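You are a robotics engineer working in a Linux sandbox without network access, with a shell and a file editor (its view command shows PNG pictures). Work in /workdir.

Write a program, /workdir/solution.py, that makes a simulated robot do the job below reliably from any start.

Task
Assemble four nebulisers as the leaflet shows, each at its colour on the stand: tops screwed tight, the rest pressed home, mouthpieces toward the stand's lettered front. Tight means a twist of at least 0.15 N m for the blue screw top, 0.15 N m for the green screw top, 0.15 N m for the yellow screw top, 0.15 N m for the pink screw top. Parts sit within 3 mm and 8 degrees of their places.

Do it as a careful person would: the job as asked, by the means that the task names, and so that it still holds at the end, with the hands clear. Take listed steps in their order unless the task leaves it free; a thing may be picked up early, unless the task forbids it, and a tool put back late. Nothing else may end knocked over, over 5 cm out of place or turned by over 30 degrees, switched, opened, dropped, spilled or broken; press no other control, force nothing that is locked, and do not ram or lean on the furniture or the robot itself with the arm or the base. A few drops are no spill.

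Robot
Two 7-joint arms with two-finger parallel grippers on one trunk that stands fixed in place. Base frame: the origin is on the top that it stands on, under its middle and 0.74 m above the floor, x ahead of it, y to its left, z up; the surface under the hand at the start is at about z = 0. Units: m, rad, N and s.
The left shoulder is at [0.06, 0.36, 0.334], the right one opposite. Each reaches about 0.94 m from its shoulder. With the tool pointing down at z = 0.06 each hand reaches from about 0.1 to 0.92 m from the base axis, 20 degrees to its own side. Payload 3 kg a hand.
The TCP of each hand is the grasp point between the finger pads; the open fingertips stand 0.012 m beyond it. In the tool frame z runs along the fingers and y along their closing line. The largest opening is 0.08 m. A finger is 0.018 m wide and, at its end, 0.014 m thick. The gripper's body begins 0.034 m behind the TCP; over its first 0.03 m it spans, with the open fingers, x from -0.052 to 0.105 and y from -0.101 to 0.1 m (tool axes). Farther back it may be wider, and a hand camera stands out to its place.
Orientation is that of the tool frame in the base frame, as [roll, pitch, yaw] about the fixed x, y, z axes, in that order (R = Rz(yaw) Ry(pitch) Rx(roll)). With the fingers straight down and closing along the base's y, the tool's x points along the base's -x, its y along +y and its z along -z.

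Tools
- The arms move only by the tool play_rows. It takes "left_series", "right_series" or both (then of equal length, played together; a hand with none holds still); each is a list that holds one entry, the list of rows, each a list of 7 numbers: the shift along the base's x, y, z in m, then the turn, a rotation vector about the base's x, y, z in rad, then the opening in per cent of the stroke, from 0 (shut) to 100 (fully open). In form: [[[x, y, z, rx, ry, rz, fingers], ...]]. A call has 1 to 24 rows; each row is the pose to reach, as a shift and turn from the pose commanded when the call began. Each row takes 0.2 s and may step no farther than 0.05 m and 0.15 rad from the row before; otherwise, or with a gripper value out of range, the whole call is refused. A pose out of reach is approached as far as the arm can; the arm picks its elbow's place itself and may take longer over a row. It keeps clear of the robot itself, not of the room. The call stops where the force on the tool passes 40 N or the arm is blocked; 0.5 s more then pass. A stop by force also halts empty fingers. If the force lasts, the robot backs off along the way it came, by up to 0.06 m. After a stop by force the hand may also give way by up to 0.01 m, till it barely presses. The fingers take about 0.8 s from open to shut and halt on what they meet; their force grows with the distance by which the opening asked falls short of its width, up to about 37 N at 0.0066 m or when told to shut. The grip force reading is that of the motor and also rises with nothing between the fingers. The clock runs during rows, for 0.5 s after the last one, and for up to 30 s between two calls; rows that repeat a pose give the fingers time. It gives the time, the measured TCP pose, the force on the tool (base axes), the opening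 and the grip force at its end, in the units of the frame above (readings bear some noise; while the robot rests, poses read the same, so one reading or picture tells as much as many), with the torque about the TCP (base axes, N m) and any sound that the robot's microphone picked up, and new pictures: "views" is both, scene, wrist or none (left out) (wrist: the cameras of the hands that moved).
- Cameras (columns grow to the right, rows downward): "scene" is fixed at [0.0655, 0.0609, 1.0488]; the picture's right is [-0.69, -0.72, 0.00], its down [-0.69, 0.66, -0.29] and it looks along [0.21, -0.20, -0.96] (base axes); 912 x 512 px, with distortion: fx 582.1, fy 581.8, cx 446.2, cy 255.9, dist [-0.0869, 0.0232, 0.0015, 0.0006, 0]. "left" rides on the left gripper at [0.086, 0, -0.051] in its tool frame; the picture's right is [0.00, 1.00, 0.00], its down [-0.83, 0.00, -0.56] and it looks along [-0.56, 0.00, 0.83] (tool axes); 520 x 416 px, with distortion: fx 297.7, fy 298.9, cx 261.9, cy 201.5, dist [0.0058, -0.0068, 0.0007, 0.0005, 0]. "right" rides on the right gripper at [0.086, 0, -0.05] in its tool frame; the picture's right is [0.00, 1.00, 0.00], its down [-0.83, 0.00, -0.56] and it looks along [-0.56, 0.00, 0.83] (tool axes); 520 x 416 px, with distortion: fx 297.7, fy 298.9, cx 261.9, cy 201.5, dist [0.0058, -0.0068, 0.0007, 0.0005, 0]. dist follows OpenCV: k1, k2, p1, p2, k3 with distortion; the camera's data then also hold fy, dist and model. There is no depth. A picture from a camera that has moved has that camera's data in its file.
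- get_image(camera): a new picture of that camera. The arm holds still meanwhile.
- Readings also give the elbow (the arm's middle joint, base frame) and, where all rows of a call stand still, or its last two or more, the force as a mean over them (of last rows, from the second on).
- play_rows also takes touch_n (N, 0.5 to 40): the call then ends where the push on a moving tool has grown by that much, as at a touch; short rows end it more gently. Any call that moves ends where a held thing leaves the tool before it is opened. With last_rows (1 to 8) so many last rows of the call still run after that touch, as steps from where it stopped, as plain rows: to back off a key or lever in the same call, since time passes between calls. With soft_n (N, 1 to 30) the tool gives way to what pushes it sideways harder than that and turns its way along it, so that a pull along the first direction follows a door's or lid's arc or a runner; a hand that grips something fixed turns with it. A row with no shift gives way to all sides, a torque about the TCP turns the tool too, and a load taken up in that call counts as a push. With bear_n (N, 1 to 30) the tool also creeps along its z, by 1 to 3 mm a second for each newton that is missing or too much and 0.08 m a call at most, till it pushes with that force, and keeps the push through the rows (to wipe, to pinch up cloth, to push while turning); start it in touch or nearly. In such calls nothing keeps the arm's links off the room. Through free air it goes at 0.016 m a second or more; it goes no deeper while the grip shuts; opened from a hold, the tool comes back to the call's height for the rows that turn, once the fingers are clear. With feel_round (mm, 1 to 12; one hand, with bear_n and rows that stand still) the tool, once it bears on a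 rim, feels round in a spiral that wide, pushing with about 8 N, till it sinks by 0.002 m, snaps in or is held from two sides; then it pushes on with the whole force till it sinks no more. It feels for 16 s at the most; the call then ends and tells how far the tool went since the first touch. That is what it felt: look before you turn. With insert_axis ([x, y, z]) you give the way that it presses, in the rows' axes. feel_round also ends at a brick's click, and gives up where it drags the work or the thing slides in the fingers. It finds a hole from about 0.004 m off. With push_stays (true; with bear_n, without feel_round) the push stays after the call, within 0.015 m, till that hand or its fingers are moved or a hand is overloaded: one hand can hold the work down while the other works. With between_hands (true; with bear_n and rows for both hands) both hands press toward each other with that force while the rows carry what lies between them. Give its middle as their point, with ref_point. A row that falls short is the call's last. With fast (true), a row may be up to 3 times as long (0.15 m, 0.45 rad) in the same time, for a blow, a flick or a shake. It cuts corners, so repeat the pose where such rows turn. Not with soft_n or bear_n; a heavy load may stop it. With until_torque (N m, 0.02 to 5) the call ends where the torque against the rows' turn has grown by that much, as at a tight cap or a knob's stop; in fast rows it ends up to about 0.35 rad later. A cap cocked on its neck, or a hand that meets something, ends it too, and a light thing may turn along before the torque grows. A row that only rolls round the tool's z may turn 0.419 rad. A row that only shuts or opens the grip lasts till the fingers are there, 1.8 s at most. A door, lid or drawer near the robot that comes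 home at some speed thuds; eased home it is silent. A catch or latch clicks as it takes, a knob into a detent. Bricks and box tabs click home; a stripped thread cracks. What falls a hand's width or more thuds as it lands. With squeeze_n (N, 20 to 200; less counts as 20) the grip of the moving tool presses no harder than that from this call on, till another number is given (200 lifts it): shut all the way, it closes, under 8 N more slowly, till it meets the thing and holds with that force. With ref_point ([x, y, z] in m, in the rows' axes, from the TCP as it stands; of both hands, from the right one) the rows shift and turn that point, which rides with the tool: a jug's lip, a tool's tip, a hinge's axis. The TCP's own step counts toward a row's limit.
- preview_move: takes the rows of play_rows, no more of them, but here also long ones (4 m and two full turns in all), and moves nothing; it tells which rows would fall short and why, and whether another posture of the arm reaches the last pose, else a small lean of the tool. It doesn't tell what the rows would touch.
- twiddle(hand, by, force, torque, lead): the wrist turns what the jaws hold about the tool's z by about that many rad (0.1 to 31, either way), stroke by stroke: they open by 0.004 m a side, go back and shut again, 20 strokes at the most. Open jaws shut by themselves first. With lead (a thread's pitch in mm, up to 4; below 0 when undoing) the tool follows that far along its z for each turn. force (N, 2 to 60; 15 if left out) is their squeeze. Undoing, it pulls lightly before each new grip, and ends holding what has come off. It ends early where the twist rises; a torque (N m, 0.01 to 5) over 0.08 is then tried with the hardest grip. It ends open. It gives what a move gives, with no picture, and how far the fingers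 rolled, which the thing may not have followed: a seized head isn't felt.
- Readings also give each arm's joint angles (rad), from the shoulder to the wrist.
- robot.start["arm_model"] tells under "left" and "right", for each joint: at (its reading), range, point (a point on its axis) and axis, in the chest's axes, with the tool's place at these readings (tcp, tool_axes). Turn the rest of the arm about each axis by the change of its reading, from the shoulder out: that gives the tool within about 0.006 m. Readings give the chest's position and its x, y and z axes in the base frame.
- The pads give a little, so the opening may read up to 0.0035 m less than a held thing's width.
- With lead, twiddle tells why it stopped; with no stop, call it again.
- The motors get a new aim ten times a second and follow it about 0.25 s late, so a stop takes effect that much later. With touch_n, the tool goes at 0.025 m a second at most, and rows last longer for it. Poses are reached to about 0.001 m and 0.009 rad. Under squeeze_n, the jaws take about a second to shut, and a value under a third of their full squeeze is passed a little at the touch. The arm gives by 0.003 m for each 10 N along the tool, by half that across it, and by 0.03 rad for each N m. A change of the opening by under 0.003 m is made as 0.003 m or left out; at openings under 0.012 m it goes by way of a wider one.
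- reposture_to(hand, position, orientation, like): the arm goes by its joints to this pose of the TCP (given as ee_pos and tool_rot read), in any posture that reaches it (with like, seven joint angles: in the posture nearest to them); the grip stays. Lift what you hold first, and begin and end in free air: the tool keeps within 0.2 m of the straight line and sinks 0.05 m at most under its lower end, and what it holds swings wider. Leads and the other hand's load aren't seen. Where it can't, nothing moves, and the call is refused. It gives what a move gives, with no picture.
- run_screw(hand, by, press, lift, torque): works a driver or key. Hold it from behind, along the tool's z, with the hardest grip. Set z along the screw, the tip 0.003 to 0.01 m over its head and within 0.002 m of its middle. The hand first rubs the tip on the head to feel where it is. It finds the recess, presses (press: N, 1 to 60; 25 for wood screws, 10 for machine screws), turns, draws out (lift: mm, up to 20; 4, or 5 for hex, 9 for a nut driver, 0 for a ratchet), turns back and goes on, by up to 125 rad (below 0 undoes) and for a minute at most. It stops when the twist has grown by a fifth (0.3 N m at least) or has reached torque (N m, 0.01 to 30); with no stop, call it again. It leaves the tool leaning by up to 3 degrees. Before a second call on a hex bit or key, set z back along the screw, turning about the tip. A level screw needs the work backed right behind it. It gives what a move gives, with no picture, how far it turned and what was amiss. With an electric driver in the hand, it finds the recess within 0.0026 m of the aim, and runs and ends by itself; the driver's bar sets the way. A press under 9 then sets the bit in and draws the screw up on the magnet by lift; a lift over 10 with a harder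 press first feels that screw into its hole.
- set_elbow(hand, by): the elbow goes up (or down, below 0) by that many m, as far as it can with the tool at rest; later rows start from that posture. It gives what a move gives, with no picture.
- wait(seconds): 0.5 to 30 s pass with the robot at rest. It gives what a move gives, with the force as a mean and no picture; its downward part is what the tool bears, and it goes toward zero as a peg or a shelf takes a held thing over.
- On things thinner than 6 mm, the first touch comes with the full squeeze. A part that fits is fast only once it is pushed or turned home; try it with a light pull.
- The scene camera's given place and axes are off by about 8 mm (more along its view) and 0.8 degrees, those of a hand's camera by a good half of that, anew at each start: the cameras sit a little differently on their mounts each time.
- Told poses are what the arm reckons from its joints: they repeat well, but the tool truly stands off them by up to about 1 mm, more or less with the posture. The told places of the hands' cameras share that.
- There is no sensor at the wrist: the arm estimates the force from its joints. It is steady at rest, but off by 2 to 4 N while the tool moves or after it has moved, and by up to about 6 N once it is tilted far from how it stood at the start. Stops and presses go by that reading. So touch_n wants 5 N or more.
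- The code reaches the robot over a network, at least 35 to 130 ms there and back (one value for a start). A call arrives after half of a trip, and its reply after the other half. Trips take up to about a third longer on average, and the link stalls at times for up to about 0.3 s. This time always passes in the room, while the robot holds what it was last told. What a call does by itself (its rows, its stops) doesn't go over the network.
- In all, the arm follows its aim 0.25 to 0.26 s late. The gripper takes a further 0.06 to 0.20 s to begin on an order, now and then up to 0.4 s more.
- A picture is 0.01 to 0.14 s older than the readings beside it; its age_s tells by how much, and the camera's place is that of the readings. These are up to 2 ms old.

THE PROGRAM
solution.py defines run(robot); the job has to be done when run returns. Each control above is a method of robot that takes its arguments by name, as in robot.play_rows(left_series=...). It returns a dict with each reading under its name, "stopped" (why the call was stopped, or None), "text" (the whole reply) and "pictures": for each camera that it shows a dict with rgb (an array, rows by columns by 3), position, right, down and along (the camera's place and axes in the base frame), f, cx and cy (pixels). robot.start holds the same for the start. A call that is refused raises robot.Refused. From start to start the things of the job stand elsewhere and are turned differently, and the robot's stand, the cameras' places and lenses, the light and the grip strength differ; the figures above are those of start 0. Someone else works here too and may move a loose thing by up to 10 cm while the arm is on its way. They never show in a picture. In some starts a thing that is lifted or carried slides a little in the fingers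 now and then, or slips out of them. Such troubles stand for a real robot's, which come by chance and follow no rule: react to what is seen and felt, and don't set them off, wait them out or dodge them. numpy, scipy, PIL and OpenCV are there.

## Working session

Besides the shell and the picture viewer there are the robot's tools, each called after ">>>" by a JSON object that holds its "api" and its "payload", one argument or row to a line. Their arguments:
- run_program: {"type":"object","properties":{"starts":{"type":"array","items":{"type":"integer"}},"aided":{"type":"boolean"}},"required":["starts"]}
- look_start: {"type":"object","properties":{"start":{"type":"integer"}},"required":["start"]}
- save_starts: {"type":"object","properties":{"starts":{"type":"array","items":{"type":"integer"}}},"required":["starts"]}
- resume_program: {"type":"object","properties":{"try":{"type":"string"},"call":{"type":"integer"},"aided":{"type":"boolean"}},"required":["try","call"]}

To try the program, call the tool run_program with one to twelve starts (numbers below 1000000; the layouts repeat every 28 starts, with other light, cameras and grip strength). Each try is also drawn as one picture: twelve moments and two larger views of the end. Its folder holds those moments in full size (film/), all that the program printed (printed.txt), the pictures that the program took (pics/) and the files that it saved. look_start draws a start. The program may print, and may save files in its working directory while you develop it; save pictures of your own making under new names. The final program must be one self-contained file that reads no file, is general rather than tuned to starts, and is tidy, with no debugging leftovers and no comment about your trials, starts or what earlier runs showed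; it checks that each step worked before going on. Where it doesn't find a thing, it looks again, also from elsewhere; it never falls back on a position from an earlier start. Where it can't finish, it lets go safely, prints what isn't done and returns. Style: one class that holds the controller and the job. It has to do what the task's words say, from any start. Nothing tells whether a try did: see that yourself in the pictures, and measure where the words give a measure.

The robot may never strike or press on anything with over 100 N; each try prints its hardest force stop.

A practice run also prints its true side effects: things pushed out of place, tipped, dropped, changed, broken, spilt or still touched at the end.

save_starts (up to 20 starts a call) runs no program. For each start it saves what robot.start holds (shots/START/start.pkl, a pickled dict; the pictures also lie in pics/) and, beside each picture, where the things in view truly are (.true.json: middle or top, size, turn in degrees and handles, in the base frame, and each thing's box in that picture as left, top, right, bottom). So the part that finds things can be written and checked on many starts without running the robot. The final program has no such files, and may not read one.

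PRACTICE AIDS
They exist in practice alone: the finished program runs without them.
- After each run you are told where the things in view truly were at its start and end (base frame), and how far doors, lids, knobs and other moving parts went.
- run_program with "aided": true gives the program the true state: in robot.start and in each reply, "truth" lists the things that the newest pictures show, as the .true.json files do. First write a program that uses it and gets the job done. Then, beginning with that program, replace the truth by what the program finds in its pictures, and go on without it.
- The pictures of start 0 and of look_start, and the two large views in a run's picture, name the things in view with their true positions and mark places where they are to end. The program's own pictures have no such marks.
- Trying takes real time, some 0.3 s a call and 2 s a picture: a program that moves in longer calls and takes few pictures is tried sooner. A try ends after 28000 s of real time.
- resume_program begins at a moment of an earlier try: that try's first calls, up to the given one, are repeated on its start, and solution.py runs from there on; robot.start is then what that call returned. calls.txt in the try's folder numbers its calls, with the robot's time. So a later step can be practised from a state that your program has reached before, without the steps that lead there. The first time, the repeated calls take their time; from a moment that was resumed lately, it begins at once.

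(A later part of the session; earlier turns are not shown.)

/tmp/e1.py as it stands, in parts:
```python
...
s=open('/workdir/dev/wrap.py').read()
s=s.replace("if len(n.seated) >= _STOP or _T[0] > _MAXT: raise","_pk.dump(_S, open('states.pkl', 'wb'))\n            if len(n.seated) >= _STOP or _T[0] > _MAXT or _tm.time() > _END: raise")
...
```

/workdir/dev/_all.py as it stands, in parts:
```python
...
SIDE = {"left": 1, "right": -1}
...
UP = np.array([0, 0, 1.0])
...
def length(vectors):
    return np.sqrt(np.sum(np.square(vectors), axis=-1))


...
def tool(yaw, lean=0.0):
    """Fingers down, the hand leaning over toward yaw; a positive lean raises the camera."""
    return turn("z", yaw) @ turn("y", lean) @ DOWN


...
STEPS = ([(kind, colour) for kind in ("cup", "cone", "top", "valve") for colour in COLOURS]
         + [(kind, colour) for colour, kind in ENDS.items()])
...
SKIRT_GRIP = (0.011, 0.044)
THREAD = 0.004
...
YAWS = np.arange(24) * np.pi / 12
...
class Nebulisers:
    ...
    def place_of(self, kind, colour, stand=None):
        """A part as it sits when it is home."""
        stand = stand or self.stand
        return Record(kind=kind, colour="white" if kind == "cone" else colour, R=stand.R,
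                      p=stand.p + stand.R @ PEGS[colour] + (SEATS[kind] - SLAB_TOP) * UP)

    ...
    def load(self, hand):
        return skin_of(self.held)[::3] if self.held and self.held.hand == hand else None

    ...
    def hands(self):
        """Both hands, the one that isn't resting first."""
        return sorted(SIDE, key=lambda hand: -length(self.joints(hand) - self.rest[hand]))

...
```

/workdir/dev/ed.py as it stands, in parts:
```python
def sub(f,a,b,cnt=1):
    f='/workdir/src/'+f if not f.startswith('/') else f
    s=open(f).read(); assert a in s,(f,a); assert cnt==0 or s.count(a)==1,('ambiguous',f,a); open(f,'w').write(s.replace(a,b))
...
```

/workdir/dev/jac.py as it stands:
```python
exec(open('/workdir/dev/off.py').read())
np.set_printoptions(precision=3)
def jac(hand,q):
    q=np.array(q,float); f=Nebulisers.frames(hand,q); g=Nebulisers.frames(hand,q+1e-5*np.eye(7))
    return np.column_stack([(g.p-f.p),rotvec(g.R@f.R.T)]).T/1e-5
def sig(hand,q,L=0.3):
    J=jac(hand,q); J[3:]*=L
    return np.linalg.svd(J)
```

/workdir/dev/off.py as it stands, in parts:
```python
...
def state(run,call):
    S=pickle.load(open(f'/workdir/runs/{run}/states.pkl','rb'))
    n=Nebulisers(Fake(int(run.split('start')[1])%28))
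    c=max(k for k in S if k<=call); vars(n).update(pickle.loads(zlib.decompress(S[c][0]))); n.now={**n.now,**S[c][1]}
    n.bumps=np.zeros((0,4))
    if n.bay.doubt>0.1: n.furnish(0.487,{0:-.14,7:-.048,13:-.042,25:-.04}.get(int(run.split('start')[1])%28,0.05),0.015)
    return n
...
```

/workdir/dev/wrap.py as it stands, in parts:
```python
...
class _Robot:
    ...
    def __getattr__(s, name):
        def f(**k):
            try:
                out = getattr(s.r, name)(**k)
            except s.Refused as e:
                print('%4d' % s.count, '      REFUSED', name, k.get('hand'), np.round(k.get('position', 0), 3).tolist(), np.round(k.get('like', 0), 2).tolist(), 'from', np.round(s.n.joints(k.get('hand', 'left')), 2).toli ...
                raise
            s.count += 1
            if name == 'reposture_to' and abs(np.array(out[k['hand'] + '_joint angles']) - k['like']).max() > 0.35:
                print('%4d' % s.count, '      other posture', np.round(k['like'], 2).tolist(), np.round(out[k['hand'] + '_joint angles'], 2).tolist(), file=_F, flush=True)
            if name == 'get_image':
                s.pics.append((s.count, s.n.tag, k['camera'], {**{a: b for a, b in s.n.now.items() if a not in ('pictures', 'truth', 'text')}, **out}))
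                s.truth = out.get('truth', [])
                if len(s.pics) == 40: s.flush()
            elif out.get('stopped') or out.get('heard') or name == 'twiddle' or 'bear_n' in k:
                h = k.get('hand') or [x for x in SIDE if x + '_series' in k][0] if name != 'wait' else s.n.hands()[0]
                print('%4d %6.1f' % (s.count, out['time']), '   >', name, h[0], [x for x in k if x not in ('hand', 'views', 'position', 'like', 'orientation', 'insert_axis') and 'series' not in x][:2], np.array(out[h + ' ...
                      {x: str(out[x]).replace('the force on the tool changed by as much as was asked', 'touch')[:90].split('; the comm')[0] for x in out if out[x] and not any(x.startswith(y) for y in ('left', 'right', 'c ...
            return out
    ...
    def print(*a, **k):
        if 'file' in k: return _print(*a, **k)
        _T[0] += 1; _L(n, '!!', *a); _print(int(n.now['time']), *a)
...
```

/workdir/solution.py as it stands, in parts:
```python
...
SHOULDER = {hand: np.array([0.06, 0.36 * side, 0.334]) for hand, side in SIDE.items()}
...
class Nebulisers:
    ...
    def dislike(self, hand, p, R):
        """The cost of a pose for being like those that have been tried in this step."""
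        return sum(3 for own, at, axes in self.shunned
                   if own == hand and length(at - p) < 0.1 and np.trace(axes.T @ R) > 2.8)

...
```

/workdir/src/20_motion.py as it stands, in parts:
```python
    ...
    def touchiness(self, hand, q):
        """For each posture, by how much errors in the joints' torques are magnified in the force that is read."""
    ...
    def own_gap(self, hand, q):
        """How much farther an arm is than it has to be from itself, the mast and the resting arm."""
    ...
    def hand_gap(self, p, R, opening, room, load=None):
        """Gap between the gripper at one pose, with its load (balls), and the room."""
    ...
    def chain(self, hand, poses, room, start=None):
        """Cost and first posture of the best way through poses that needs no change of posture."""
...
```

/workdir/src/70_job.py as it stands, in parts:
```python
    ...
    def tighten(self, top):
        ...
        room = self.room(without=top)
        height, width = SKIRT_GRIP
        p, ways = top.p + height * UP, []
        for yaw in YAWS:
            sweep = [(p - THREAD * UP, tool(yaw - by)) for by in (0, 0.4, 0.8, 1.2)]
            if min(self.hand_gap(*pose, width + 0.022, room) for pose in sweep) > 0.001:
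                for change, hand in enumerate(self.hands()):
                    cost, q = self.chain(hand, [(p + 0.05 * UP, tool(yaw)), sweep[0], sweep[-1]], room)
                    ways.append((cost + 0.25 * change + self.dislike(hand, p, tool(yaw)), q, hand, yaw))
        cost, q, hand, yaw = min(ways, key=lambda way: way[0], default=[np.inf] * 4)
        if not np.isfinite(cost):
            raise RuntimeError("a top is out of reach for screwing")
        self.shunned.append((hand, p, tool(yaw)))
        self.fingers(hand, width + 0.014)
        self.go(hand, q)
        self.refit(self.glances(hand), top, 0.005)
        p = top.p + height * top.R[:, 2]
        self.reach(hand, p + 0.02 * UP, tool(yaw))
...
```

```bash
cd /workdir; cat > /tmp/e2.py <<'E'
exec(open('/workdir/dev/jac.py').read())
np.set_printoptions(precision=2)
def opts(n,top):
    room = n.room(without=top); height, width = SKIRT_GRIP
    p, ways = top.p + height * UP, []
    for yaw in YAWS:
        sweep = [(p - THREAD * UP, tool(yaw - by)) for by in (0, 0.4, 0.8, 1.2)]
        if min(n.hand_gap(*pose, width + 0.022, room) for pose in sweep) > 0.001:
            for change, hand in enumerate(n.hands()):
                cost, q = n.chain(hand, [(p + 0.05 * UP, tool(yaw)), sweep[0], sweep[-1]], room)
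                if q is not None: ways.append((cost,change, q, hand, yaw))
    for h in SIDE:
        for w in sorted([w for w in ways if w[3]==h],key=lambda w:w[0])[:3]: print('   %.2f'%w[0],w[1],w[2],w[3],'%.2f'%w[4],'g %.1f'%n.touchiness(w[3],w[2][None])[0],'own %.3f'%n.own_gap(w[3],w[2]))
for run in ('037_start37','039_start31'):
  S=pickle.load(open(f'/workdir/runs/{run}/states.pkl','rb'))
  for c in sorted(S):
    n=state(run,c); n.shunned=[]
    kind,colour=STEPS[len(n.seated)]; place=n.place_of(kind,colour)
    ps=[p for p in n.parts if (p.kind,p.colour)==(kind,place.colour)]
    if kind=='top' and ps and length(ps[0].p-place.p)<0.009 and (kind,colour) not in n.fast: print(run,c,colour,place.p); opts(n,ps[0])
E
python3 /tmp/e2.py
```

```text
037_start37 497 blue [0.4  0.02 0.05]
   0.34 0 [ 0.51  0.2   0.27  2.47 -0.12  0.47 -1.48] left 3.93 g 6.8 own 0.182
   0.34 0 [ 0.58  0.2   0.2   2.47 -0.09  0.47 -1.24] left 4.19 g 6.5 own 0.183
   0.37 0 [ 0.65  0.2   0.14  2.47 -0.06  0.47 -1.  ] left 4.45 g 6.3 own 0.185
   0.60 1 [ 0.54  0.27  0.29  2.38 -0.15  0.51 -0.88] right 1.83 g 6.6 own 0.193
   0.60 1 [ 0.6   0.26  0.24  2.38 -0.13  0.51 -0.63] right 1.57 g 6.4 own 0.195
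   0.61 1 [ 0.65  0.26  0.19  2.38 -0.1   0.51 -1.18] right 2.09 g 6.3 own 0.196
037_start37 552 green [0.32 0.03 0.05]
   0.59 1 [ 0.79  0.07  0.11  2.66 -0.02  0.41 -1.18] left 4.19 g 6.7 own 0.157
   0.60 1 [ 0.8   0.07  0.1   2.66 -0.02  0.41 -0.39] left 4.97 g 6.7 own 0.157
   0.60 1 [ 0.64  0.07  0.25  2.66 -0.05  0.41 -0.63] left 4.71 g 7.4 own 0.156
   0.40 0 [ 0.68  0.18  0.28  2.51 -0.11  0.46 -2.86] right 3.93 g 6.9 own 0.177
   0.40 0 [ 0.61  0.19  0.35  2.5  -0.14  0.46 -3.11] right 4.19 g 7.3 own 0.176
   0.41 0 [ 0.76  0.18  0.21  2.51 -0.08  0.46 -2.62] right 3.67 g 6.6 own 0.179
037_start37 607 yellow [0.25 0.04 0.05]
   0.66 1 [ 0.97 -0.05  0.08  2.82  0.01  0.36 -1.06] left 4.19 g 7.3 own 0.118
   0.66 1 [ 0.95 -0.05  0.1   2.82  0.01  0.36 -0.27] left 4.97 g 7.4 own 0.097
   0.70 1 [ 0.99 -0.05  0.06  2.82  0.01  0.36 -1.84] left 3.40 g 7.3 own 0.122
   0.54 0 [ 0.9   0.12  0.23  2.6  -0.06  0.43 -2.74] right 3.93 g 7.0 own 0.112
   0.55 0 [ 0.8   0.12  0.32  2.6  -0.09  0.43 -2.2 ] right 3.40 g 7.5 own 0.114
   0.55 0 [ 1.    0.12  0.13  2.6  -0.03  0.43 -2.5 ] right 3.67 g 6.6 own 0.111
037_start37 671 pink [0.17 0.05 0.05]
   0.63 0 [ 1.2  -0.15  0.03  2.95  0.01  0.33 -0.88] left 4.19 g 8.0 own 0.076
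   0.65 0 [ 1.14 -0.15  0.1   2.95  0.04  0.33 -0.63] left 4.45 g 8.2 own 0.062
   0.66 0 [ 1.26 -0.15 -0.04  2.95 -0.02  0.33 -1.12] left 3.93 g 8.0 own 0.084
   0.77 1 [ 1.23  0.09  0.07  2.65 -0.02  0.41 -1.3 ] right 2.62 g 6.6 own 0.047
   0.80 1 [ 1.26  0.09  0.05  2.65 -0.01  0.41  0.27] right 1.05 g 6.6 own 0.046
   0.81 1 [ 1.08  0.09  0.22  2.65 -0.05  0.41 -2.32] right 3.67 g 7.1 own 0.048
039_start31 417 blue [ 0.17 -0.11  0.05]
   0.47 0 [ 0.95  0.21  0.37  2.47 -0.17  0.48 -1.42] left 3.40 g 7.2 own 0.057
   0.48 0 [ 1.02  0.21  0.31  2.47 -0.14  0.48 -1.18] left 3.67 g 6.9 own 0.056
   0.49 0 [ 0.89  0.22  0.43  2.47 -0.2   0.48 -1.66] left 3.14 g 7.6 own 0.058
   3.03 1 [ 0.11 -1.31  1.56  2.98  1.52  1.32 -2.08] right 2.36 g 9.9 own 0.026
   3.07 1 [ 0.13 -0.98  1.48  2.99  1.38  1.   -0.21] right 0.52 g 11.4 own 0.031
   3.08 1 [ 0.11 -1.27  1.55  2.98  1.51  1.28 -2.86] right 3.14 g 10.0 own 0.027
039_start31 479 green [ 0.25 -0.1   0.05]
   0.69 1 [ 0.93  0.25  0.25  2.41 -0.13  0.5  -0.82] left 4.19 g 6.5 own 0.112
   0.70 1 [ 0.87  0.25  0.3   2.41 -0.16  0.5  -1.06] left 3.93 g 6.7 own 0.117
   0.70 1 [ 0.82  0.26  0.35  2.41 -0.18  0.5  -0.51] left 4.45 g 6.9 own 0.114
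   1.10 0 [ 0.92 -0.17  0.03  2.98  0.02  0.33 -0.63] right 1.57 g 8.3 own 0.090
   1.10 0 [ 0.97 -0.17 -0.03  2.98 -0.01  0.33 -0.88] right 1.83 g 8.3 own 0.090
   1.12 0 [ 0.92 -0.17  0.03  2.98  0.01  0.33 -1.42] right 2.36 g 8.3 own 0.090
039_start31 543 yellow [ 0.32 -0.1   0.05]
   0.67 1 [ 0.7   0.32  0.34  2.3  -0.2   0.54 -0.63] left 4.45 g 6.6 own 0.162
   0.68 1 [ 0.8   0.31  0.25  2.3  -0.15  0.54 -0.94] left 4.19 g 6.3 own 0.157
   0.68 1 [ 0.75  0.32  0.29  2.3  -0.18  0.54 -1.18] left 3.93 g 6.5 own 0.160
   0.36 0 [ 0.66 -0.04  0.13  2.83  0.02  0.36 -1.06] right 1.83 g 7.5 own 0.131
   0.37 0 [ 0.68 -0.04  0.11  2.83  0.01  0.36 -1.84] right 2.62 g 7.4 own 0.130
   0.37 0 [ 0.89 -0.04 -0.11  2.83 -0.01  0.36 -1.3 ] right 2.09 g 7.4 own 0.129
039_start31 602 pink [ 0.4  -0.1   0.05]
   0.64 0 [ 0.38  0.45  0.54  2.15 -0.39  0.63 -2.2 ] left 2.88 g 6.8 own 0.202
   0.64 0 [ 0.54  0.42  0.39  2.16 -0.27  0.61 -2.02] left 3.14 g 6.5 own 0.193
   0.67 0 [ 0.58  0.41  0.35  2.16 -0.24  0.6  -1.78] left 3.40 g 6.4 own 0.190
   0.52 1 [ 0.5   0.09  0.16  2.64 -0.04  0.41 -0.88] right 1.57 g 6.8 own 0.160
   0.53 1 [ 0.64  0.09  0.03  2.64 -0.01  0.41 -0.63] right 1.31 g 6.5 own 0.162
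   0.54 1 [ 0.52  0.09  0.15  2.64 -0.03  0.41 -0.09] right 0.79 g 6.8 own 0.160
```

```bash
cd /workdir; python3 - <<'E'
exec(open('/workdir/dev/ed.py').read())
sub('70_job.py','''                    ways.append((cost + 0.25 * change + self.dislike(hand, p, tool(yaw)), q, hand, yaw))
''','''                    # An arm that is folded up close to its shoulder doesn't keep the tool on the screw's axis.
                    folded = 20 * max(0, 0.38 - length((p - SHOULDER[hand])[:2]))
                    ways.append((cost + folded + change / 4 + self.dislike(hand, p, tool(yaw)), q, hand, yaw))
''')
sub('70_job.py','''                    folded = 20 * max(0, 0.38 - length((p - SHOULDER[hand])[:2]))
''','''                    folded = np.clip(20 * (0.39 - length((p - SHOULDER[hand])[:2])), 0, 1.2)
''')
sub('/workdir/dev/wrap.py',"""'q7 %.2f' % out[h + '_joint angles'][6],""","""'q7 %.2f' % out[h + '_joint angles'][6], 'g %.1f q4 %.2f' % (s.n.touchiness(h, np.array([out[h + '_joint angles']]))[0], out[h + '_joint angles'][3]),""")
E
echo "_MAXT = 8" > /tmp/e.py; ./build.sh dev /tmp/e.py; python3 -c "import ast;ast.parse(open('solution.py').read())"; cat src/*.py | awk 'length>120'
```

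```text
1824 solution.py
```

>>> {"api": "run_program", "payload": {
  "starts": [563,4200,4202,4203,4207,4208,4209,4212,4216,4217,4225,4226],
  "aided": true
}}

```text
start 563: the program ran to its end; ended at 2019 s after 1096 calls; force stops 0; side effects: none; picture: runs/045_start563/film.png
truly, at the start (base frame, m): nebuliser stand middle [0.283, -0.102, 0.017], turned 3.0 degrees; jet cone middle [0.26, 0.334, 0.023], turned -88.0 degrees; jet cone middle [0.355, -0.455, 0.023], turned -90.0 degrees; jet cone middle [0.338, 0.216, 0.023], turned -88.0 degrees; blue nebuliser cup middle [0.337, 0.276, 0.025], turned -88.0 degrees; blue screw top middle [0.412, 0.278, 0.024], turned -88.0 degrees; blue valve chamber middle [0.43, -0.275, 0.024], turned -90.0 degrees; blue mouthpiece middle [0.256, 0.214, 0.03], turned -88.0 degrees; green nebuliser cup middle [0.355, -0.335, 0.025], turned -90.0 degrees; green screw top middle [0.43, -0.395, 0.024], turned -90.0 degrees; green valve chamber middle [0.34, 0.156, 0.024], turned -88.0 degrees; green mouthpiece middle [0.273, -0.275, 0.03], turned -90.0 degrees; yellow nebuliser cup middle [0.413, 0.218, 0.025], turned -88.0 degrees; yellow screw top middle [0.262, 0.274, 0.024], turned -88.0 degrees; yellow valve chamber middle [0.355, -0.275, 0.024], turned -90.0 degrees; yellow infant mask middle [0.43, -0.455, 0.027], turned -90.0 degrees
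truly, at the end (base frame, m): nebuliser stand middle [0.281, -0.102, 0.017], turned 3.0 degrees; blue screw top middle [0.167, -0.106, 0.072], turned 27.0 degrees; blue valve chamber middle [0.167, -0.106, 0.097], turned -102.0 degrees; blue mouthpiece middle [0.167, -0.113, 0.13], turned 4.0 degrees; green screw top middle [0.242, -0.102, 0.072], turned -77.0 degrees; green valve chamber middle [0.242, -0.102, 0.097], turned -86.0 degrees; green mouthpiece middle [0.243, -0.11, 0.13], turned 3.0 degrees; yellow nebuliser cup middle [0.318, -0.098, 0.043], turned -132.0 degrees; yellow screw top middle [0.318, -0.098, 0.072], turned -175.0 degrees; yellow valve chamber middle [0.318, -0.098, 0.097], turned -59.0 degrees; yellow infant mask middle [0.318, -0.098, 0.127], turned -88.0 degrees; pink nebuliser cup middle [0.394, -0.095, 0.043], turned 55.0 degrees; pink screw top middle [0.394, -0.095, 0.072], turned -86.0 degrees; pink valve chamber middle [0.394, -0.095, 0.097], turned -86.0 degrees; pink infant mask middle [0.394, -0.095, 0.127], turned -86.0 degrees; teal pyjama top middle [0.14, -0.664, 0.031], its own corners (two of the hem, then the upper outer ends) [[0.07, -0.667, 0.002], [0.131, -0.666, 0.002], [0.17, -0.761, 0.001], [0.083, -0.584, 0.005]], the middle of its top edge [0.224, -0.663, 0.003], 19% lying open
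397 pink cup: a part slipped out of the fingers
593 pink cup: a part slipped out of the fingers

start 4200: the program ran to its end; ended at 1565 s after 869 calls; force stops 0; side effects: none; picture: runs/045_start4200/film.png
truly, at the start (base frame, m): nebuliser stand middle [0.236, -0.189, 0.017], turned 159.0 degrees; jet cone middle [0.28, -0.495, 0.023], turned -90.0 degrees; jet cone middle [0.268, 0.23, 0.023], turned -93.0 degrees; jet cone middle [0.355, -0.555, 0.023], turned -90.0 degrees; jet cone middle [0.335, 0.106, 0.023], turned -93.0 degrees; blue nebuliser cup middle [0.339, 0.166, 0.025], turned -93.0 degrees; blue screw top middle [0.414, 0.161, 0.024], turned -93.0 degrees; blue valve chamber middle [0.43, -0.375, 0.024], turned -90.0 degrees; blue mouthpiece middle [0.253, 0.111, 0.03], turned -93.0 degrees; green nebuliser cup middle [0.355, -0.435, 0.025], turned -90.0 degrees; green screw top middle [0.43, -0.495, 0.024], turned -90.0 degrees; green valve chamber middle [0.332, 0.046, 0.024], turned -93.0 degrees; green mouthpiece middle [0.273, -0.375, 0.03], turned -90.0 degrees; yellow nebuliser cup middle [0.41, 0.101, 0.025], turned -93.0 degrees; yellow screw top middle [0.264, 0.17, 0.024], turned -93.0 degrees; yellow valve chamber middle [0.355, -0.375, 0.024], turned -90.0 degrees
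truly, at the end (base frame, m): nebuliser stand middle [0.233, -0.19, 0.017], turned 159.0 degrees; blue nebuliser cup middle [0.339, -0.233, 0.043], turned -158.0 degrees; blue screw top middle [0.339, -0.233, 0.072], turned -173.0 degrees; blue valve chamber middle [0.339, -0.233, 0.097], turned -81.0 degrees; blue mouthpiece middle [0.342, -0.226, 0.13], turned 159.0 degrees; green nebuliser cup middle [0.268, -0.206, 0.043], turned -88.0 degrees; green screw top middle [0.268, -0.206, 0.072], turned -150.0 degrees; green valve chamber middle [0.268, -0.206, 0.097], turned 141.0 degrees; green mouthpiece middle [0.271, -0.199, 0.13], turned 159.0 degrees; yellow nebuliser cup middle [0.197, -0.178, 0.043], turned 65.0 degrees; yellow screw top middle [0.197, -0.178, 0.072], turned -112.0 degrees; yellow valve chamber middle [0.197, -0.178, 0.097], turned 24.0 degrees; yellow infant mask middle [0.197, -0.178, 0.127], turned -36.0 degrees; pink nebuliser cup middle [0.126, -0.151, 0.043], turned -155.0 degrees; pink screw top middle [0.126, -0.151, 0.072], turned -69.0 degrees; pink valve chamber middle [0.126, -0.151, 0.097], turned -127.0 degrees

start 4202: the program ran to its end; ended at 1463 s after 827 calls; force stops 0; side effects: none; picture: runs/045_start4202/film.png
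truly, at the start (base frame, m): nebuliser stand middle [0.227, 0.099, 0.017], turned 7.0 degrees; jet cone middle [0.28, -0.295, 0.023], turned -90.0 degrees; jet cone middle [0.274, 0.421, 0.023], turned -98.0 degrees; jet cone middle [0.355, -0.355, 0.023], turned -90.0 degrees; jet cone middle [0.332, 0.292, 0.023], turned -98.0 degrees; blue nebuliser cup middle [0.34, 0.351, 0.025], turned -98.0 degrees; blue screw top middle [0.414, 0.341, 0.024], turned -98.0 degrees; blue valve chamber middle [0.43, -0.175, 0.024], turned -90.0 degrees; blue mouthpiece middle [0.25, 0.303, 0.03], turned -98.0 degrees; green nebuliser cup middle [0.355, -0.235, 0.025], turned -90.0 degrees; green screw top middle [0.43, -0.295, 0.024], turned -90.0 degrees; green valve chamber middle [0.324, 0.233, 0.024], turned -98.0 degrees; green mouthpiece middle [0.273, -0.175, 0.03], turned -90.0 degrees; yellow nebuliser cup middle [0.406, 0.282, 0.025], turned -98.0 degrees; yellow screw top middle [0.266, 0.362, 0.024], turned -98.0 degrees; yellow valve chamber middle [0.355, -0.175, 0.024], turned -90.0 degrees
truly, at the end (base frame, m): nebuliser stand middle [0.227, 0.099, 0.017], turned 7.0 degrees; blue screw top middle [0.114, 0.086, 0.072], turned 108.0 degrees; blue valve chamber middle [0.114, 0.086, 0.097], turned 7.0 degrees; blue mouthpiece middle [0.115, 0.078, 0.13], turned 8.0 degrees; green screw top middle [0.189, 0.096, 0.072], turned -104.0 degrees; green valve chamber middle [0.189, 0.096, 0.097], turned -91.0 degrees; green mouthpiece middle [0.19, 0.088, 0.13], turned 7.0 degrees; yellow screw top middle [0.265, 0.105, 0.072], turned -60.0 degrees; yellow valve chamber middle [0.265, 0.105, 0.097], turned -83.0 degrees; yellow infant mask middle [0.265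, 0.105, 0.127], turned -83.0 degrees; pink screw top middle [0.34, 0.115, 0.072], turned -96.0 degrees; pink valve chamber middle [0.34, 0.115, 0.097], turned -91.0 degrees; pink infant mask middle [0.34, 0.115, 0.127], turned -91.0 degrees; teal pyjama top middle [0.14, -0.564, 0.031], its own corners (two of the hem, then the upper outer ends) [[0.07, -0.567, 0.002], [0.131, -0.566, 0.002], [0.17, -0.661, 0.001], [0.083, -0.484, 0.005]], the middle of its top edge [0.224, -0.563, 0.003], 19% lying open; washed parts tray middle [0.336, 0.322, 0.007], turned -98.0 degrees

start 4203: the program ran to its end; ended at 1518 s after 895 calls; force stops 0; side effects: none; picture: runs/045_start4203/film.png
truly, at the start (base frame, m): nebuliser stand middle [0.283, -0.102, 0.017], turned 3.0 degrees; jet cone middle [0.26, 0.334, 0.023], turned -88.0 degrees; jet cone middle [0.355, -0.455, 0.023], turned -90.0 degrees; jet cone middle [0.338, 0.216, 0.023], turned -88.0 degrees; blue nebuliser cup middle [0.337, 0.276, 0.025], turned -88.0 degrees; blue screw top middle [0.412, 0.278, 0.024], turned -88.0 degrees; blue valve chamber middle [0.43, -0.275, 0.024], turned -90.0 degrees; blue mouthpiece middle [0.256, 0.214, 0.03], turned -88.0 degrees; green nebuliser cup middle [0.355, -0.335, 0.025], turned -90.0 degrees; green screw top middle [0.43, -0.395, 0.024], turned -90.0 degrees; green valve chamber middle [0.34, 0.156, 0.024], turned -88.0 degrees; green mouthpiece middle [0.273, -0.275, 0.03], turned -90.0 degrees; yellow nebuliser cup middle [0.413, 0.218, 0.025], turned -88.0 degrees; yellow screw top middle [0.262, 0.274, 0.024], turned -88.0 degrees; yellow valve chamber middle [0.355, -0.275, 0.024], turned -90.0 degrees; yellow infant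 mask middle [0.43, -0.455, 0.027], turned -90.0 degrees
truly, at the end (base frame, m): nebuliser stand middle [0.283, -0.102, 0.017], turned 3.0 degrees; blue screw top middle [0.169, -0.106, 0.072], turned 21.0 degrees; blue valve chamber middle [0.169, -0.106, 0.097], turned -102.0 degrees; blue mouthpiece middle [0.17, -0.113, 0.13], turned 2.0 degrees; green screw top middle [0.245, -0.102, 0.072], turned -21.0 degrees; green valve chamber middle [0.245, -0.102, 0.097], turned -86.0 degrees; green mouthpiece middle [0.246, -0.11, 0.13], turned 3.0 degrees; yellow nebuliser cup middle [0.321, -0.099, 0.043], turned -128.0 degrees; yellow screw top middle [0.321, -0.099, 0.072], turned -142.0 degrees; yellow valve chamber middle [0.321, -0.099, 0.097], turned -72.0 degrees; yellow infant mask middle [0.321, -0.099, 0.127], turned -87.0 degrees; pink nebuliser cup middle [0.397, -0.095, 0.043], turned -35.0 degrees; pink screw top middle [0.397, -0.095, 0.072], turned -76.0 degrees; pink valve chamber middle [0.397, -0.095, 0.097], turned -69.0 degrees; pink infant mask middle [0.397, -0.095, 0.127], turned -76.0 degrees; teal pyjama top middle [0.141, -0.664, 0.031], its own corners (two of the hem, then the upper outer ends) [[0.07, -0.667, 0.002], [0.131, -0.666, 0.002], [0.17, -0.761, 0.001], [0.083, -0.584, 0.005]], the middle of its top edge [0.224, -0.663, 0.003], 19% lying open

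start 4207: the program ran to its end; ended at 1643 s after 936 calls; force stops 1, the hardest at 46 N; side effects: none; picture: runs/045_start4207/film.png
truly, at the start (base frame, m): nebuliser stand middle [0.275, -0.05, 0.017], turned -90.0 degrees; jet cone middle [0.114, -0.463, 0.019], turned -170.0 degrees; jet cone middle [0.263, 0.37, 0.023], turned -88.0 degrees; jet cone middle [0.355, -0.455, 0.023], turned -90.0 degrees; jet cone middle [0.342, 0.252, 0.023], turned -88.0 degrees; blue nebuliser cup middle [0.34, 0.312, 0.025], turned -88.0 degrees; blue screw top middle [0.415, 0.315, 0.024], turned -88.0 degrees; blue valve chamber middle [0.43, -0.275, 0.024], turned -90.0 degrees; blue mouthpiece middle [0.259, 0.249, 0.03], turned -88.0 degrees; green nebuliser cup middle [0.355, -0.335, 0.025], turned -90.0 degrees; green screw top middle [0.43, -0.395, 0.024], turned -90.0 degrees; green valve chamber middle [0.344, 0.192, 0.024], turned -88.0 degrees; green mouthpiece middle [0.273, -0.275, 0.03], turned -90.0 degrees; yellow nebuliser cup middle [0.417, 0.255, 0.025], turned -88.0 degrees; yellow screw top middle [0.265, 0.31, 0.024], turned -88.0 degrees; yellow valve chamber middle [0.355, -0.275, 0.024], turned -90.0 degrees
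truly, at the end (base frame, m): nebuliser stand middle [0.275, -0.051, 0.017], turned -90.0 degrees; blue nebuliser cup middle [0.277, 0.063, 0.043], turned -120.0 degrees; blue screw top middle [0.277, 0.063, 0.072], turned 148.0 degrees; blue valve chamber middle [0.277, 0.063, 0.097], turned -102.0 degrees; blue mouthpiece middle [0.269, 0.064, 0.13], turned -90.0 degrees; green nebuliser cup middle [0.277, -0.013, 0.043], turned 0.0 degrees; green screw top middle [0.277, -0.013, 0.072], turned 166.0 degrees; green valve chamber middle [0.277, -0.013, 0.097], turned -178.0 degrees; green mouthpiece middle [0.269, -0.012, 0.13], turned -91.0 degrees; yellow nebuliser cup middle [0.277, -0.089, 0.043], turned 144.0 degrees; yellow screw top middle [0.277, -0.089, 0.072], turned -49.0 degrees; yellow valve chamber middle [0.277, -0.089, 0.097], turned -105.0 degrees; yellow infant mask middle [0.277, -0.089, 0.127], turned -165.0 degrees; pink nebuliser cup middle [0.277, -0.165, 0.043], turned -1.0 degrees; pink screw top middle [0.277, -0.165, 0.072], turned 147.0 degrees; pink valve chamber middle [0.277, -0.165, 0.097], turned -148.0 degrees
1199 blue valve: a part is not where it was

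start 4208: the program ran to its end; ended at 1634 s after 916 calls; force stops 0; side effects: none; picture: runs/045_start4208/film.png
truly, at the start (base frame, m): nebuliser stand middle [0.272, 0.051, 0.017], turned -94.0 degrees; jet cone middle [0.249, -0.352, 0.023], turned -45.0 degrees; jet cone middle [0.28, 0.455, 0.023], turned -90.0 degrees; jet cone middle [0.355, -0.355, 0.023], turned -90.0 degrees; jet cone middle [0.355, 0.335, 0.023], turned -90.0 degrees; blue nebuliser cup middle [0.355, 0.395, 0.025], turned -90.0 degrees; blue screw top middle [0.43, 0.395, 0.024], turned -90.0 degrees; blue valve chamber middle [0.43, -0.175, 0.024], turned -90.0 degrees; blue mouthpiece middle [0.273, 0.335, 0.03], turned -90.0 degrees; green nebuliser cup middle [0.355, -0.235, 0.025], turned -90.0 degrees; green screw top middle [0.43, -0.295, 0.024], turned -90.0 degrees; green valve chamber middle [0.355, 0.275, 0.024], turned -90.0 degrees; green mouthpiece middle [0.296, -0.16, 0.017], turned 90.0 degrees; yellow nebuliser cup middle [0.43, 0.335, 0.025], turned -90.0 degrees; yellow screw top middle [0.28, 0.395, 0.024], turned -90.0 degrees; yellow valve chamber middle [0.355, -0.175, 0.024], turned -90.0 degrees
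truly, at the end (base frame, m): nebuliser stand middle [0.269, 0.052, 0.017], turned -95.0 degrees; blue nebuliser cup middle [0.28, 0.166, 0.043], turned -178.0 degrees; blue screw top middle [0.28, 0.166, 0.072], turned -149.0 degrees; blue valve chamber middle [0.28, 0.166, 0.097], turned -125.0 degrees; blue mouthpiece middle [0.273, 0.166, 0.13], turned -95.0 degrees; green nebuliser cup middle [0.274, 0.09, 0.043], turned -38.0 degrees; green screw top middle [0.274, 0.09, 0.072], turned 173.0 degrees; green valve chamber middle [0.274, 0.09, 0.097], turned -139.0 degrees; green mouthpiece middle [0.267, 0.091, 0.13], turned -94.0 degrees; yellow nebuliser cup middle [0.268, 0.014, 0.043], turned 136.0 degrees; yellow screw top middle [0.268, 0.014, 0.072], turned -180.0 degrees; yellow valve chamber middle [0.268, 0.014, 0.097], turned -125.0 degrees; yellow infant mask middle [0.268, 0.014, 0.127], turned 25.0 degrees; pink nebuliser cup middle [0.262, -0.061, 0.043], turned -48.0 degrees; pink screw top middle [0.262, -0.061, 0.072], turned 179.0 degrees; pink valve chamber middle [0.262, -0.061, 0.097], turned -139.0 degrees

start 4209: the program ran to its end; ended at 1647 s after 918 calls; force stops 0; side effects: none; picture: runs/045_start4209/film.png
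truly, at the start (base frame, m): nebuliser stand middle [0.284, 0.038, 0.017], turned 172.0 degrees; jet cone middle [0.249, -0.311, 0.023], turned -40.0 degrees; jet cone middle [0.25, 0.415, 0.023], turned -83.0 degrees; jet cone middle [0.355, -0.355, 0.023], turned -90.0 degrees; jet cone middle [0.339, 0.305, 0.023], turned -83.0 degrees; blue nebuliser cup middle [0.332, 0.365, 0.025], turned -83.0 degrees; blue screw top middle [0.407, 0.374, 0.024], turned -83.0 degrees; blue valve chamber middle [0.43, -0.175, 0.024], turned -90.0 degrees; blue mouthpiece middle [0.258, 0.295, 0.03], turned -83.0 degrees; green nebuliser cup middle [0.355, -0.235, 0.025], turned -90.0 degrees; green screw top middle [0.43, -0.295, 0.024], turned -90.0 degrees; green valve chamber middle [0.347, 0.246, 0.024], turned -83.0 degrees; green mouthpiece middle [0.273, -0.175, 0.03], turned -90.0 degrees; yellow nebuliser cup middle [0.414, 0.314, 0.025], turned -83.0 degrees; yellow screw top middle [0.258, 0.356, 0.024], turned -83.0 degrees; yellow valve chamber middle [0.355, -0.175, 0.024], turned -90.0 degrees
truly, at the end (base frame, m): nebuliser stand middle [0.284, 0.038, 0.017], turned 172.0 degrees; blue nebuliser cup middle [0.397, 0.02, 0.043], turned 167.0 degrees; blue screw top middle [0.397, 0.02, 0.072], turned 49.0 degrees; blue valve chamber middle [0.397, 0.02, 0.097], turned 82.0 degrees; blue mouthpiece middle [0.398, 0.027, 0.13], turned 172.0 degrees; green screw top middle [0.322, 0.031, 0.072], turned 21.0 degrees; green valve chamber middle [0.322, 0.031, 0.097], turned -167.0 degrees; green mouthpiece middle [0.323, 0.038, 0.13], turned 172.0 degrees; yellow nebuliser cup middle [0.246, 0.042, 0.043], turned 76.0 degrees; yellow screw top middle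 [0.246, 0.042, 0.072], turned -86.0 degrees; yellow valve chamber middle [0.246, 0.042, 0.097], turned -113.0 degrees; yellow infant mask middle [0.246, 0.042, 0.127], turned 82.0 degrees; pink nebuliser cup middle [0.171, 0.053, 0.043], turned -66.0 degrees; pink screw top middle [0.171, 0.053, 0.072], turned -130.0 degrees; pink valve chamber middle [0.171, 0.053, 0.097], turned -91.0 degrees; pink infant mask middle [0.171, 0.053, 0.127], turned 120.0 degrees
217 green cup: a part is not where it was

start 4212: the program ran to its end; ended at 1488 s after 850 calls; force stops 0; side effects: none; picture: runs/045_start4212/film.png
truly, at the start (base frame, m): nebuliser stand middle [0.264, -0.018, 0.017], turned -178.0 degrees; jet cone middle [0.223, -0.341, 0.019], turned 157.0 degrees; jet cone middle [0.27, 0.452, 0.023], turned -96.0 degrees; jet cone middle [0.355, -0.355, 0.023], turned -90.0 degrees; jet cone middle [0.333, 0.326, 0.023], turned -96.0 degrees; blue nebuliser cup middle [0.339, 0.386, 0.025], turned -96.0 degrees; blue screw top middle [0.413, 0.378, 0.024], turned -96.0 degrees; blue valve chamber middle [0.43, -0.175, 0.024], turned -90.0 degrees; blue mouthpiece middle [0.251, 0.334, 0.03], turned -96.0 degrees; green nebuliser cup middle [0.355, -0.235, 0.025], turned -90.0 degrees; green screw top middle [0.43, -0.295, 0.024], turned -90.0 degrees; green valve chamber middle [0.327, 0.266, 0.024], turned -96.0 degrees; green mouthpiece middle [0.273, -0.175, 0.03], turned -90.0 degrees; yellow nebuliser cup middle [0.407, 0.319, 0.025], turned -96.0 degrees; yellow screw top middle [0.264, 0.393, 0.024], turned -96.0 degrees; yellow valve chamber middle [0.355, -0.175, 0.024], turned -90.0 degrees
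truly, at the end (base frame, m): nebuliser stand middle [0.263, -0.018, 0.017], turned -179.0 degrees; blue nebuliser cup middle [0.377, -0.018, 0.043], turned 60.0 degrees; blue screw top middle [0.377, -0.018, 0.072], turned 58.0 degrees; blue valve chamber middle [0.377, -0.018, 0.097], turned 92.0 degrees; blue mouthpiece middle [0.377, -0.01, 0.13], turned -179.0 degrees; green nebuliser cup middle [0.301, -0.019, 0.043], turned -129.0 degrees; green screw top middle [0.301, -0.019, 0.072], turned 68.0 degrees; green valve chamber middle [0.301, -0.019, 0.097], turned -113.0 degrees; green mouthpiece middle [0.301, -0.012, 0.13], turned -179.0 degrees; yellow screw top middle [0.225, -0.021, 0.072], turned 97.0 degrees; yellow valve chamber middle [0.225, -0.021, 0.097], turned 1.0 degrees; yellow infant mask middle [0.225, -0.021, 0.127], turned 91.0 degrees; pink screw top middle [0.149, -0.022, 0.072], turned -159.0 degrees; pink valve chamber middle [0.149, -0.022, 0.097], turned -133.0 degrees; pink infant mask middle [0.149, -0.022, 0.127], turned 83.0 degrees; teal pyjama top middle [0.14, -0.564, 0.031], its own corners (two of the hem, then the upper outer ends) [[0.07, -0.567, 0.002], [0.131, -0.566, 0.002], [0.17, -0.661, 0.001], [0.083, -0.484, 0.005]], the middle of its top edge [0.224, -0.563, 0.003], 19% lying open

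start 4216: the program ran to its end; ended at 1562 s after 892 calls; force stops 0; side effects: none; picture: runs/045_start4216/film.png
truly, at the start (base frame, m): nebuliser stand middle [0.234, 0.066, 0.017], turned 18.0 degrees; jet cone middle [0.255, -0.358, 0.023], turned 100.0 degrees; jet cone middle [0.264, 0.415, 0.023], turned -91.0 degrees; jet cone middle [0.345, -0.416, 0.023], turned -91.0 degrees; jet cone middle [0.337, 0.294, 0.023], turned -91.0 degrees; blue nebuliser cup middle [0.338, 0.354, 0.025], turned -91.0 degrees; blue screw top middle [0.413, 0.353, 0.024], turned -91.0 degrees; blue valve chamber middle [0.423, -0.237, 0.024], turned -91.0 degrees; blue mouthpiece middle [0.254, 0.295, 0.03], turned -91.0 degrees; green nebuliser cup middle [0.347, -0.296, 0.025], turned -91.0 degrees; green screw top middle [0.421, -0.357, 0.024], turned -91.0 degrees; green valve chamber middle [0.336, 0.234, 0.024], turned -91.0 degrees; green mouthpiece middle [0.266, -0.235, 0.03], turned -91.0 degrees; yellow nebuliser cup middle [0.412, 0.293, 0.025], turned -91.0 degrees; yellow screw top middle [0.263, 0.355, 0.024], turned -91.0 degrees; yellow valve chamber middle [0.348, -0.236, 0.024], turned -91.0 degrees
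truly, at the end (base frame, m): nebuliser stand middle [0.233, 0.067, 0.017], turned 18.0 degrees; blue screw top middle [0.124, 0.033, 0.072], turned 31.0 degrees; blue valve chamber middle [0.124, 0.033, 0.097], turned -7.0 degrees; blue mouthpiece middle [0.127, 0.026, 0.13], turned 19.0 degrees; green screw top middle [0.196, 0.057, 0.072], turned -102.0 degrees; green valve chamber middle [0.196, 0.057, 0.097], turned -57.0 degrees; green mouthpiece middle [0.199, 0.049, 0.13], turned 18.0 degrees; yellow screw top middle [0.269, 0.08, 0.072], turned -56.0 degrees; yellow valve chamber middle [0.269, 0.08, 0.097], turned -73.0 degrees; yellow infant mask middle [0.269, 0.08, 0.127], turned -28.0 degrees; pink screw top middle [0.341, 0.104, 0.072], turned -98.0 degrees; pink valve chamber middle [0.341, 0.104, 0.097], turned -73.0 degrees; pink infant mask middle [0.341, 0.104, 0.127], turned -73.0 degrees; teal pyjama top middle [0.14, -0.614, 0.031], its own corners (two of the hem, then the upper outer ends) [[0.07, -0.617, 0.002], [0.131, -0.616, 0.002], [0.17, -0.711, 0.001], [0.083, -0.534, 0.005]], the middle of its top edge [0.224, -0.613, 0.003], 19% lying open; rinsed parts tray middle [0.347, -0.326, 0.007], turned -91.0 degrees; washed parts tray middle [0.337, 0.324, 0.007], turned -91.0 degrees
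377 pink cup: a part is not where it was

start 4217: the program ran to its end; ended at 1637 s after 938 calls; force stops 0; side effects: none; picture: runs/045_start4217/film.png
truly, at the start (base frame, m): nebuliser stand middle [0.236, -0.052, 0.017], turned 137.0 degrees; jet cone middle [0.28, -0.41, 0.023], turned -94.0 degrees; jet cone middle [0.256, 0.37, 0.023], turned -84.0 degrees; jet cone middle [0.355, -0.455, 0.023], turned -90.0 degrees; jet cone middle [0.344, 0.259, 0.023], turned -84.0 degrees; blue nebuliser cup middle [0.337, 0.318, 0.025], turned -84.0 degrees; blue screw top middle [0.412, 0.326, 0.024], turned -84.0 degrees; blue valve chamber middle [0.43, -0.275, 0.024], turned -90.0 degrees; blue mouthpiece middle [0.262, 0.25, 0.03], turned -84.0 degrees; green nebuliser cup middle [0.355, -0.335, 0.025], turned -90.0 degrees; green screw top middle [0.43, -0.395, 0.024], turned -90.0 degrees; green valve chamber middle [0.35, 0.199, 0.024], turned -84.0 degrees; green mouthpiece middle [0.273, -0.275, 0.03], turned -90.0 degrees; yellow nebuliser cup middle [0.418, 0.267, 0.025], turned -84.0 degrees; yellow screw top middle [0.263, 0.31, 0.024], turned -84.0 degrees; yellow valve chamber middle [0.355, -0.275, 0.024], turned -90.0 degrees
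truly, at the end (base frame, m): nebuliser stand middle [0.236, -0.052, 0.017], turned 137.0 degrees; blue nebuliser cup middle [0.317, -0.131, 0.043], turned 178.0 degrees; blue screw top middle [0.317, -0.131, 0.072], turned 74.0 degrees; blue valve chamber middle [0.317, -0.131, 0.097], turned 61.0 degrees; blue mouthpiece middle [0.323, -0.126, 0.13], turned 137.0 degrees; green screw top middle [0.262, -0.079, 0.072], turned 40.0 degrees; green valve chamber middle [0.262, -0.079, 0.097], turned 98.0 degrees; green mouthpiece middle [0.267, -0.074, 0.13], turned 138.0 degrees; yellow screw top middle [0.207, -0.027, 0.072], turned -76.0 degrees; yellow valve chamber middle [0.207, -0.027, 0.097], turned -13.0 degrees; yellow infant mask middle [0.207, -0.027, 0.127], turned 47.0 degrees; pink nebuliser cup middle [0.151, 0.025, 0.043], turned 90.0 degrees; pink screw top middle [0.151, 0.025, 0.072], turned 127.0 degrees; pink valve chamber middle [0.151, 0.025, 0.097], turned 145.0 degrees; pink infant mask middle [0.151, 0.025, 0.127], turned 85.0 degrees; teal pyjama top middle [0.14, -0.664, 0.031], its own corners (two of the hem, then the upper outer ends) [[0.07, -0.667, 0.002], [0.131, -0.666, 0.002], [0.17, -0.761, 0.001], [0.083, -0.584, 0.005]], the middle of its top edge [0.224, -0.663, 0.003], 19% lying open
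202 green cup: a part slipped out of the fingers

start 4225: the program ran to its end; ended at 1566 s after 867 calls; force stops 0; side effects: none; picture: runs/045_start4225/film.png
truly, at the start (base frame, m): nebuliser stand middle [0.24, -0.005, 0.017], turned 167.0 degrees; jet cone middle [0.23, -0.219, 0.019], turned -163.0 degrees; jet cone middle [0.218, 0.376, 0.023], turned -93.0 degrees; jet cone middle [0.305, -0.455, 0.023], turned -90.0 degrees; jet cone middle [0.287, 0.253, 0.023], turned -93.0 degrees; blue nebuliser cup middle [0.29, 0.313, 0.025], turned -93.0 degrees; blue screw top middle [0.365, 0.309, 0.024], turned -93.0 degrees; blue valve chamber middle [0.38, -0.275, 0.024], turned -90.0 degrees; blue mouthpiece middle [0.204, 0.257, 0.03], turned -93.0 degrees; green nebuliser cup middle [0.305, -0.335, 0.025], turned -90.0 degrees; green screw top middle [0.38, -0.395, 0.024], turned -90.0 degrees; green valve chamber middle [0.284, 0.193, 0.024], turned -93.0 degrees; green mouthpiece middle [0.223, -0.275, 0.03], turned -90.0 degrees; yellow nebuliser cup middle [0.362, 0.249, 0.025], turned -93.0 degrees; yellow screw top middle [0.215, 0.317, 0.024], turned -93.0 degrees; yellow valve chamber middle [0.305, -0.275, 0.024], turned -90.0 degrees
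truly, at the end (base frame, m): nebuliser stand middle [0.239, -0.005, 0.017], turned 167.0 degrees; blue nebuliser cup middle [0.35, -0.034, 0.043], turned -175.0 degrees; blue screw top middle [0.35, -0.034, 0.072], turned -178.0 degrees; blue valve chamber middle [0.35, -0.034, 0.097], turned 76.0 degrees; blue mouthpiece middle [0.351, -0.027, 0.13], turned 167.0 degrees; green nebuliser cup middle [0.276, -0.016, 0.043], turned -15.0 degrees; green screw top middle [0.276, -0.016, 0.072], turned -89.0 degrees; green valve chamber middle [0.276, -0.016, 0.097], turned -165.0 degrees; green mouthpiece middle [0.278, -0.009, 0.13], turned 166.0 degrees; yellow nebuliser cup middle [0.202, 0.001, 0.043], turned 108.0 degrees; yellow screw top middle [0.202, 0.001, 0.072], turned -39.0 degrees; yellow valve chamber middle [0.202, 0.001, 0.097], turned -58.0 degrees; yellow infant mask middle [0.202, 0.001, 0.127], turned 76.0 degrees; pink nebuliser cup middle [0.128, 0.019, 0.043], turned 123.0 degrees; pink screw top middle [0.128, 0.019, 0.072], turned 150.0 degrees; pink valve chamber middle [0.128, 0.019, 0.097], turned -180.0 degrees

start 4226: the program ran to its end; ended at 1521 s after 858 calls; force stops 0; side effects: none; picture: runs/045_start4226/film.png
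truly, at the start (base frame, m): nebuliser stand middle [0.232, 0.04, 0.017], turned 159.0 degrees; jet cone middle [0.251, -0.352, 0.023], turned 11.0 degrees; jet cone middle [0.257, 0.386, 0.023], turned -93.0 degrees; jet cone middle [0.355, -0.405, 0.023], turned -90.0 degrees; jet cone middle [0.326, 0.262, 0.023], turned -93.0 degrees; blue nebuliser cup middle [0.329, 0.322, 0.025], turned -93.0 degrees; blue screw top middle [0.404, 0.318, 0.024], turned -93.0 degrees; blue valve chamber middle [0.43, -0.225, 0.024], turned -90.0 degrees; blue mouthpiece middle [0.243, 0.266, 0.03], turned -93.0 degrees; green nebuliser cup middle [0.355, -0.285, 0.025], turned -90.0 degrees; green screw top middle [0.43, -0.345, 0.024], turned -90.0 degrees; green valve chamber middle [0.323, 0.202, 0.024], turned -93.0 degrees; green mouthpiece middle [0.273, -0.225, 0.03], turned -90.0 degrees; yellow nebuliser cup middle [0.401, 0.258, 0.025], turned -93.0 degrees; yellow screw top middle [0.254, 0.326, 0.024], turned -93.0 degrees; yellow valve chamber middle [0.355, -0.225, 0.024], turned -90.0 degrees
truly, at the end (base frame, m): nebuliser stand middle [0.232, 0.039, 0.017], turned 159.0 degrees; blue nebuliser cup middle [0.338, -0.003, 0.043], turned -157.0 degrees; blue screw top middle [0.338, -0.003, 0.072], turned 38.0 degrees; blue valve chamber middle [0.338, -0.003, 0.097], turned 69.0 degrees; blue mouthpiece middle [0.341, 0.004, 0.13], turned 159.0 degrees; green nebuliser cup middle [0.267, 0.024, 0.043], turned -112.0 degrees; green screw top middle [0.267, 0.024, 0.072], turned 53.0 degrees; green valve chamber middle [0.267, 0.024, 0.097], turned 158.0 degrees; green mouthpiece middle [0.27, 0.031, 0.13], turned 160.0 degrees; yellow nebuliser cup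 middle [0.196, 0.05, 0.043], turned 61.0 degrees; yellow screw top middle [0.196, 0.05, 0.072], turned 1.0 degrees; yellow valve chamber middle [0.196, 0.05, 0.097], turned 69.0 degrees; yellow infant mask middle [0.196, 0.05, 0.127], turned 24.0 degrees; pink nebuliser cup middle [0.125, 0.077, 0.043], turned -111.0 degrees; pink screw top middle [0.125, 0.077, 0.072], turned 83.0 degrees; pink valve chamber middle [0.125, 0.077, 0.097], turned -24.0 degrees
```

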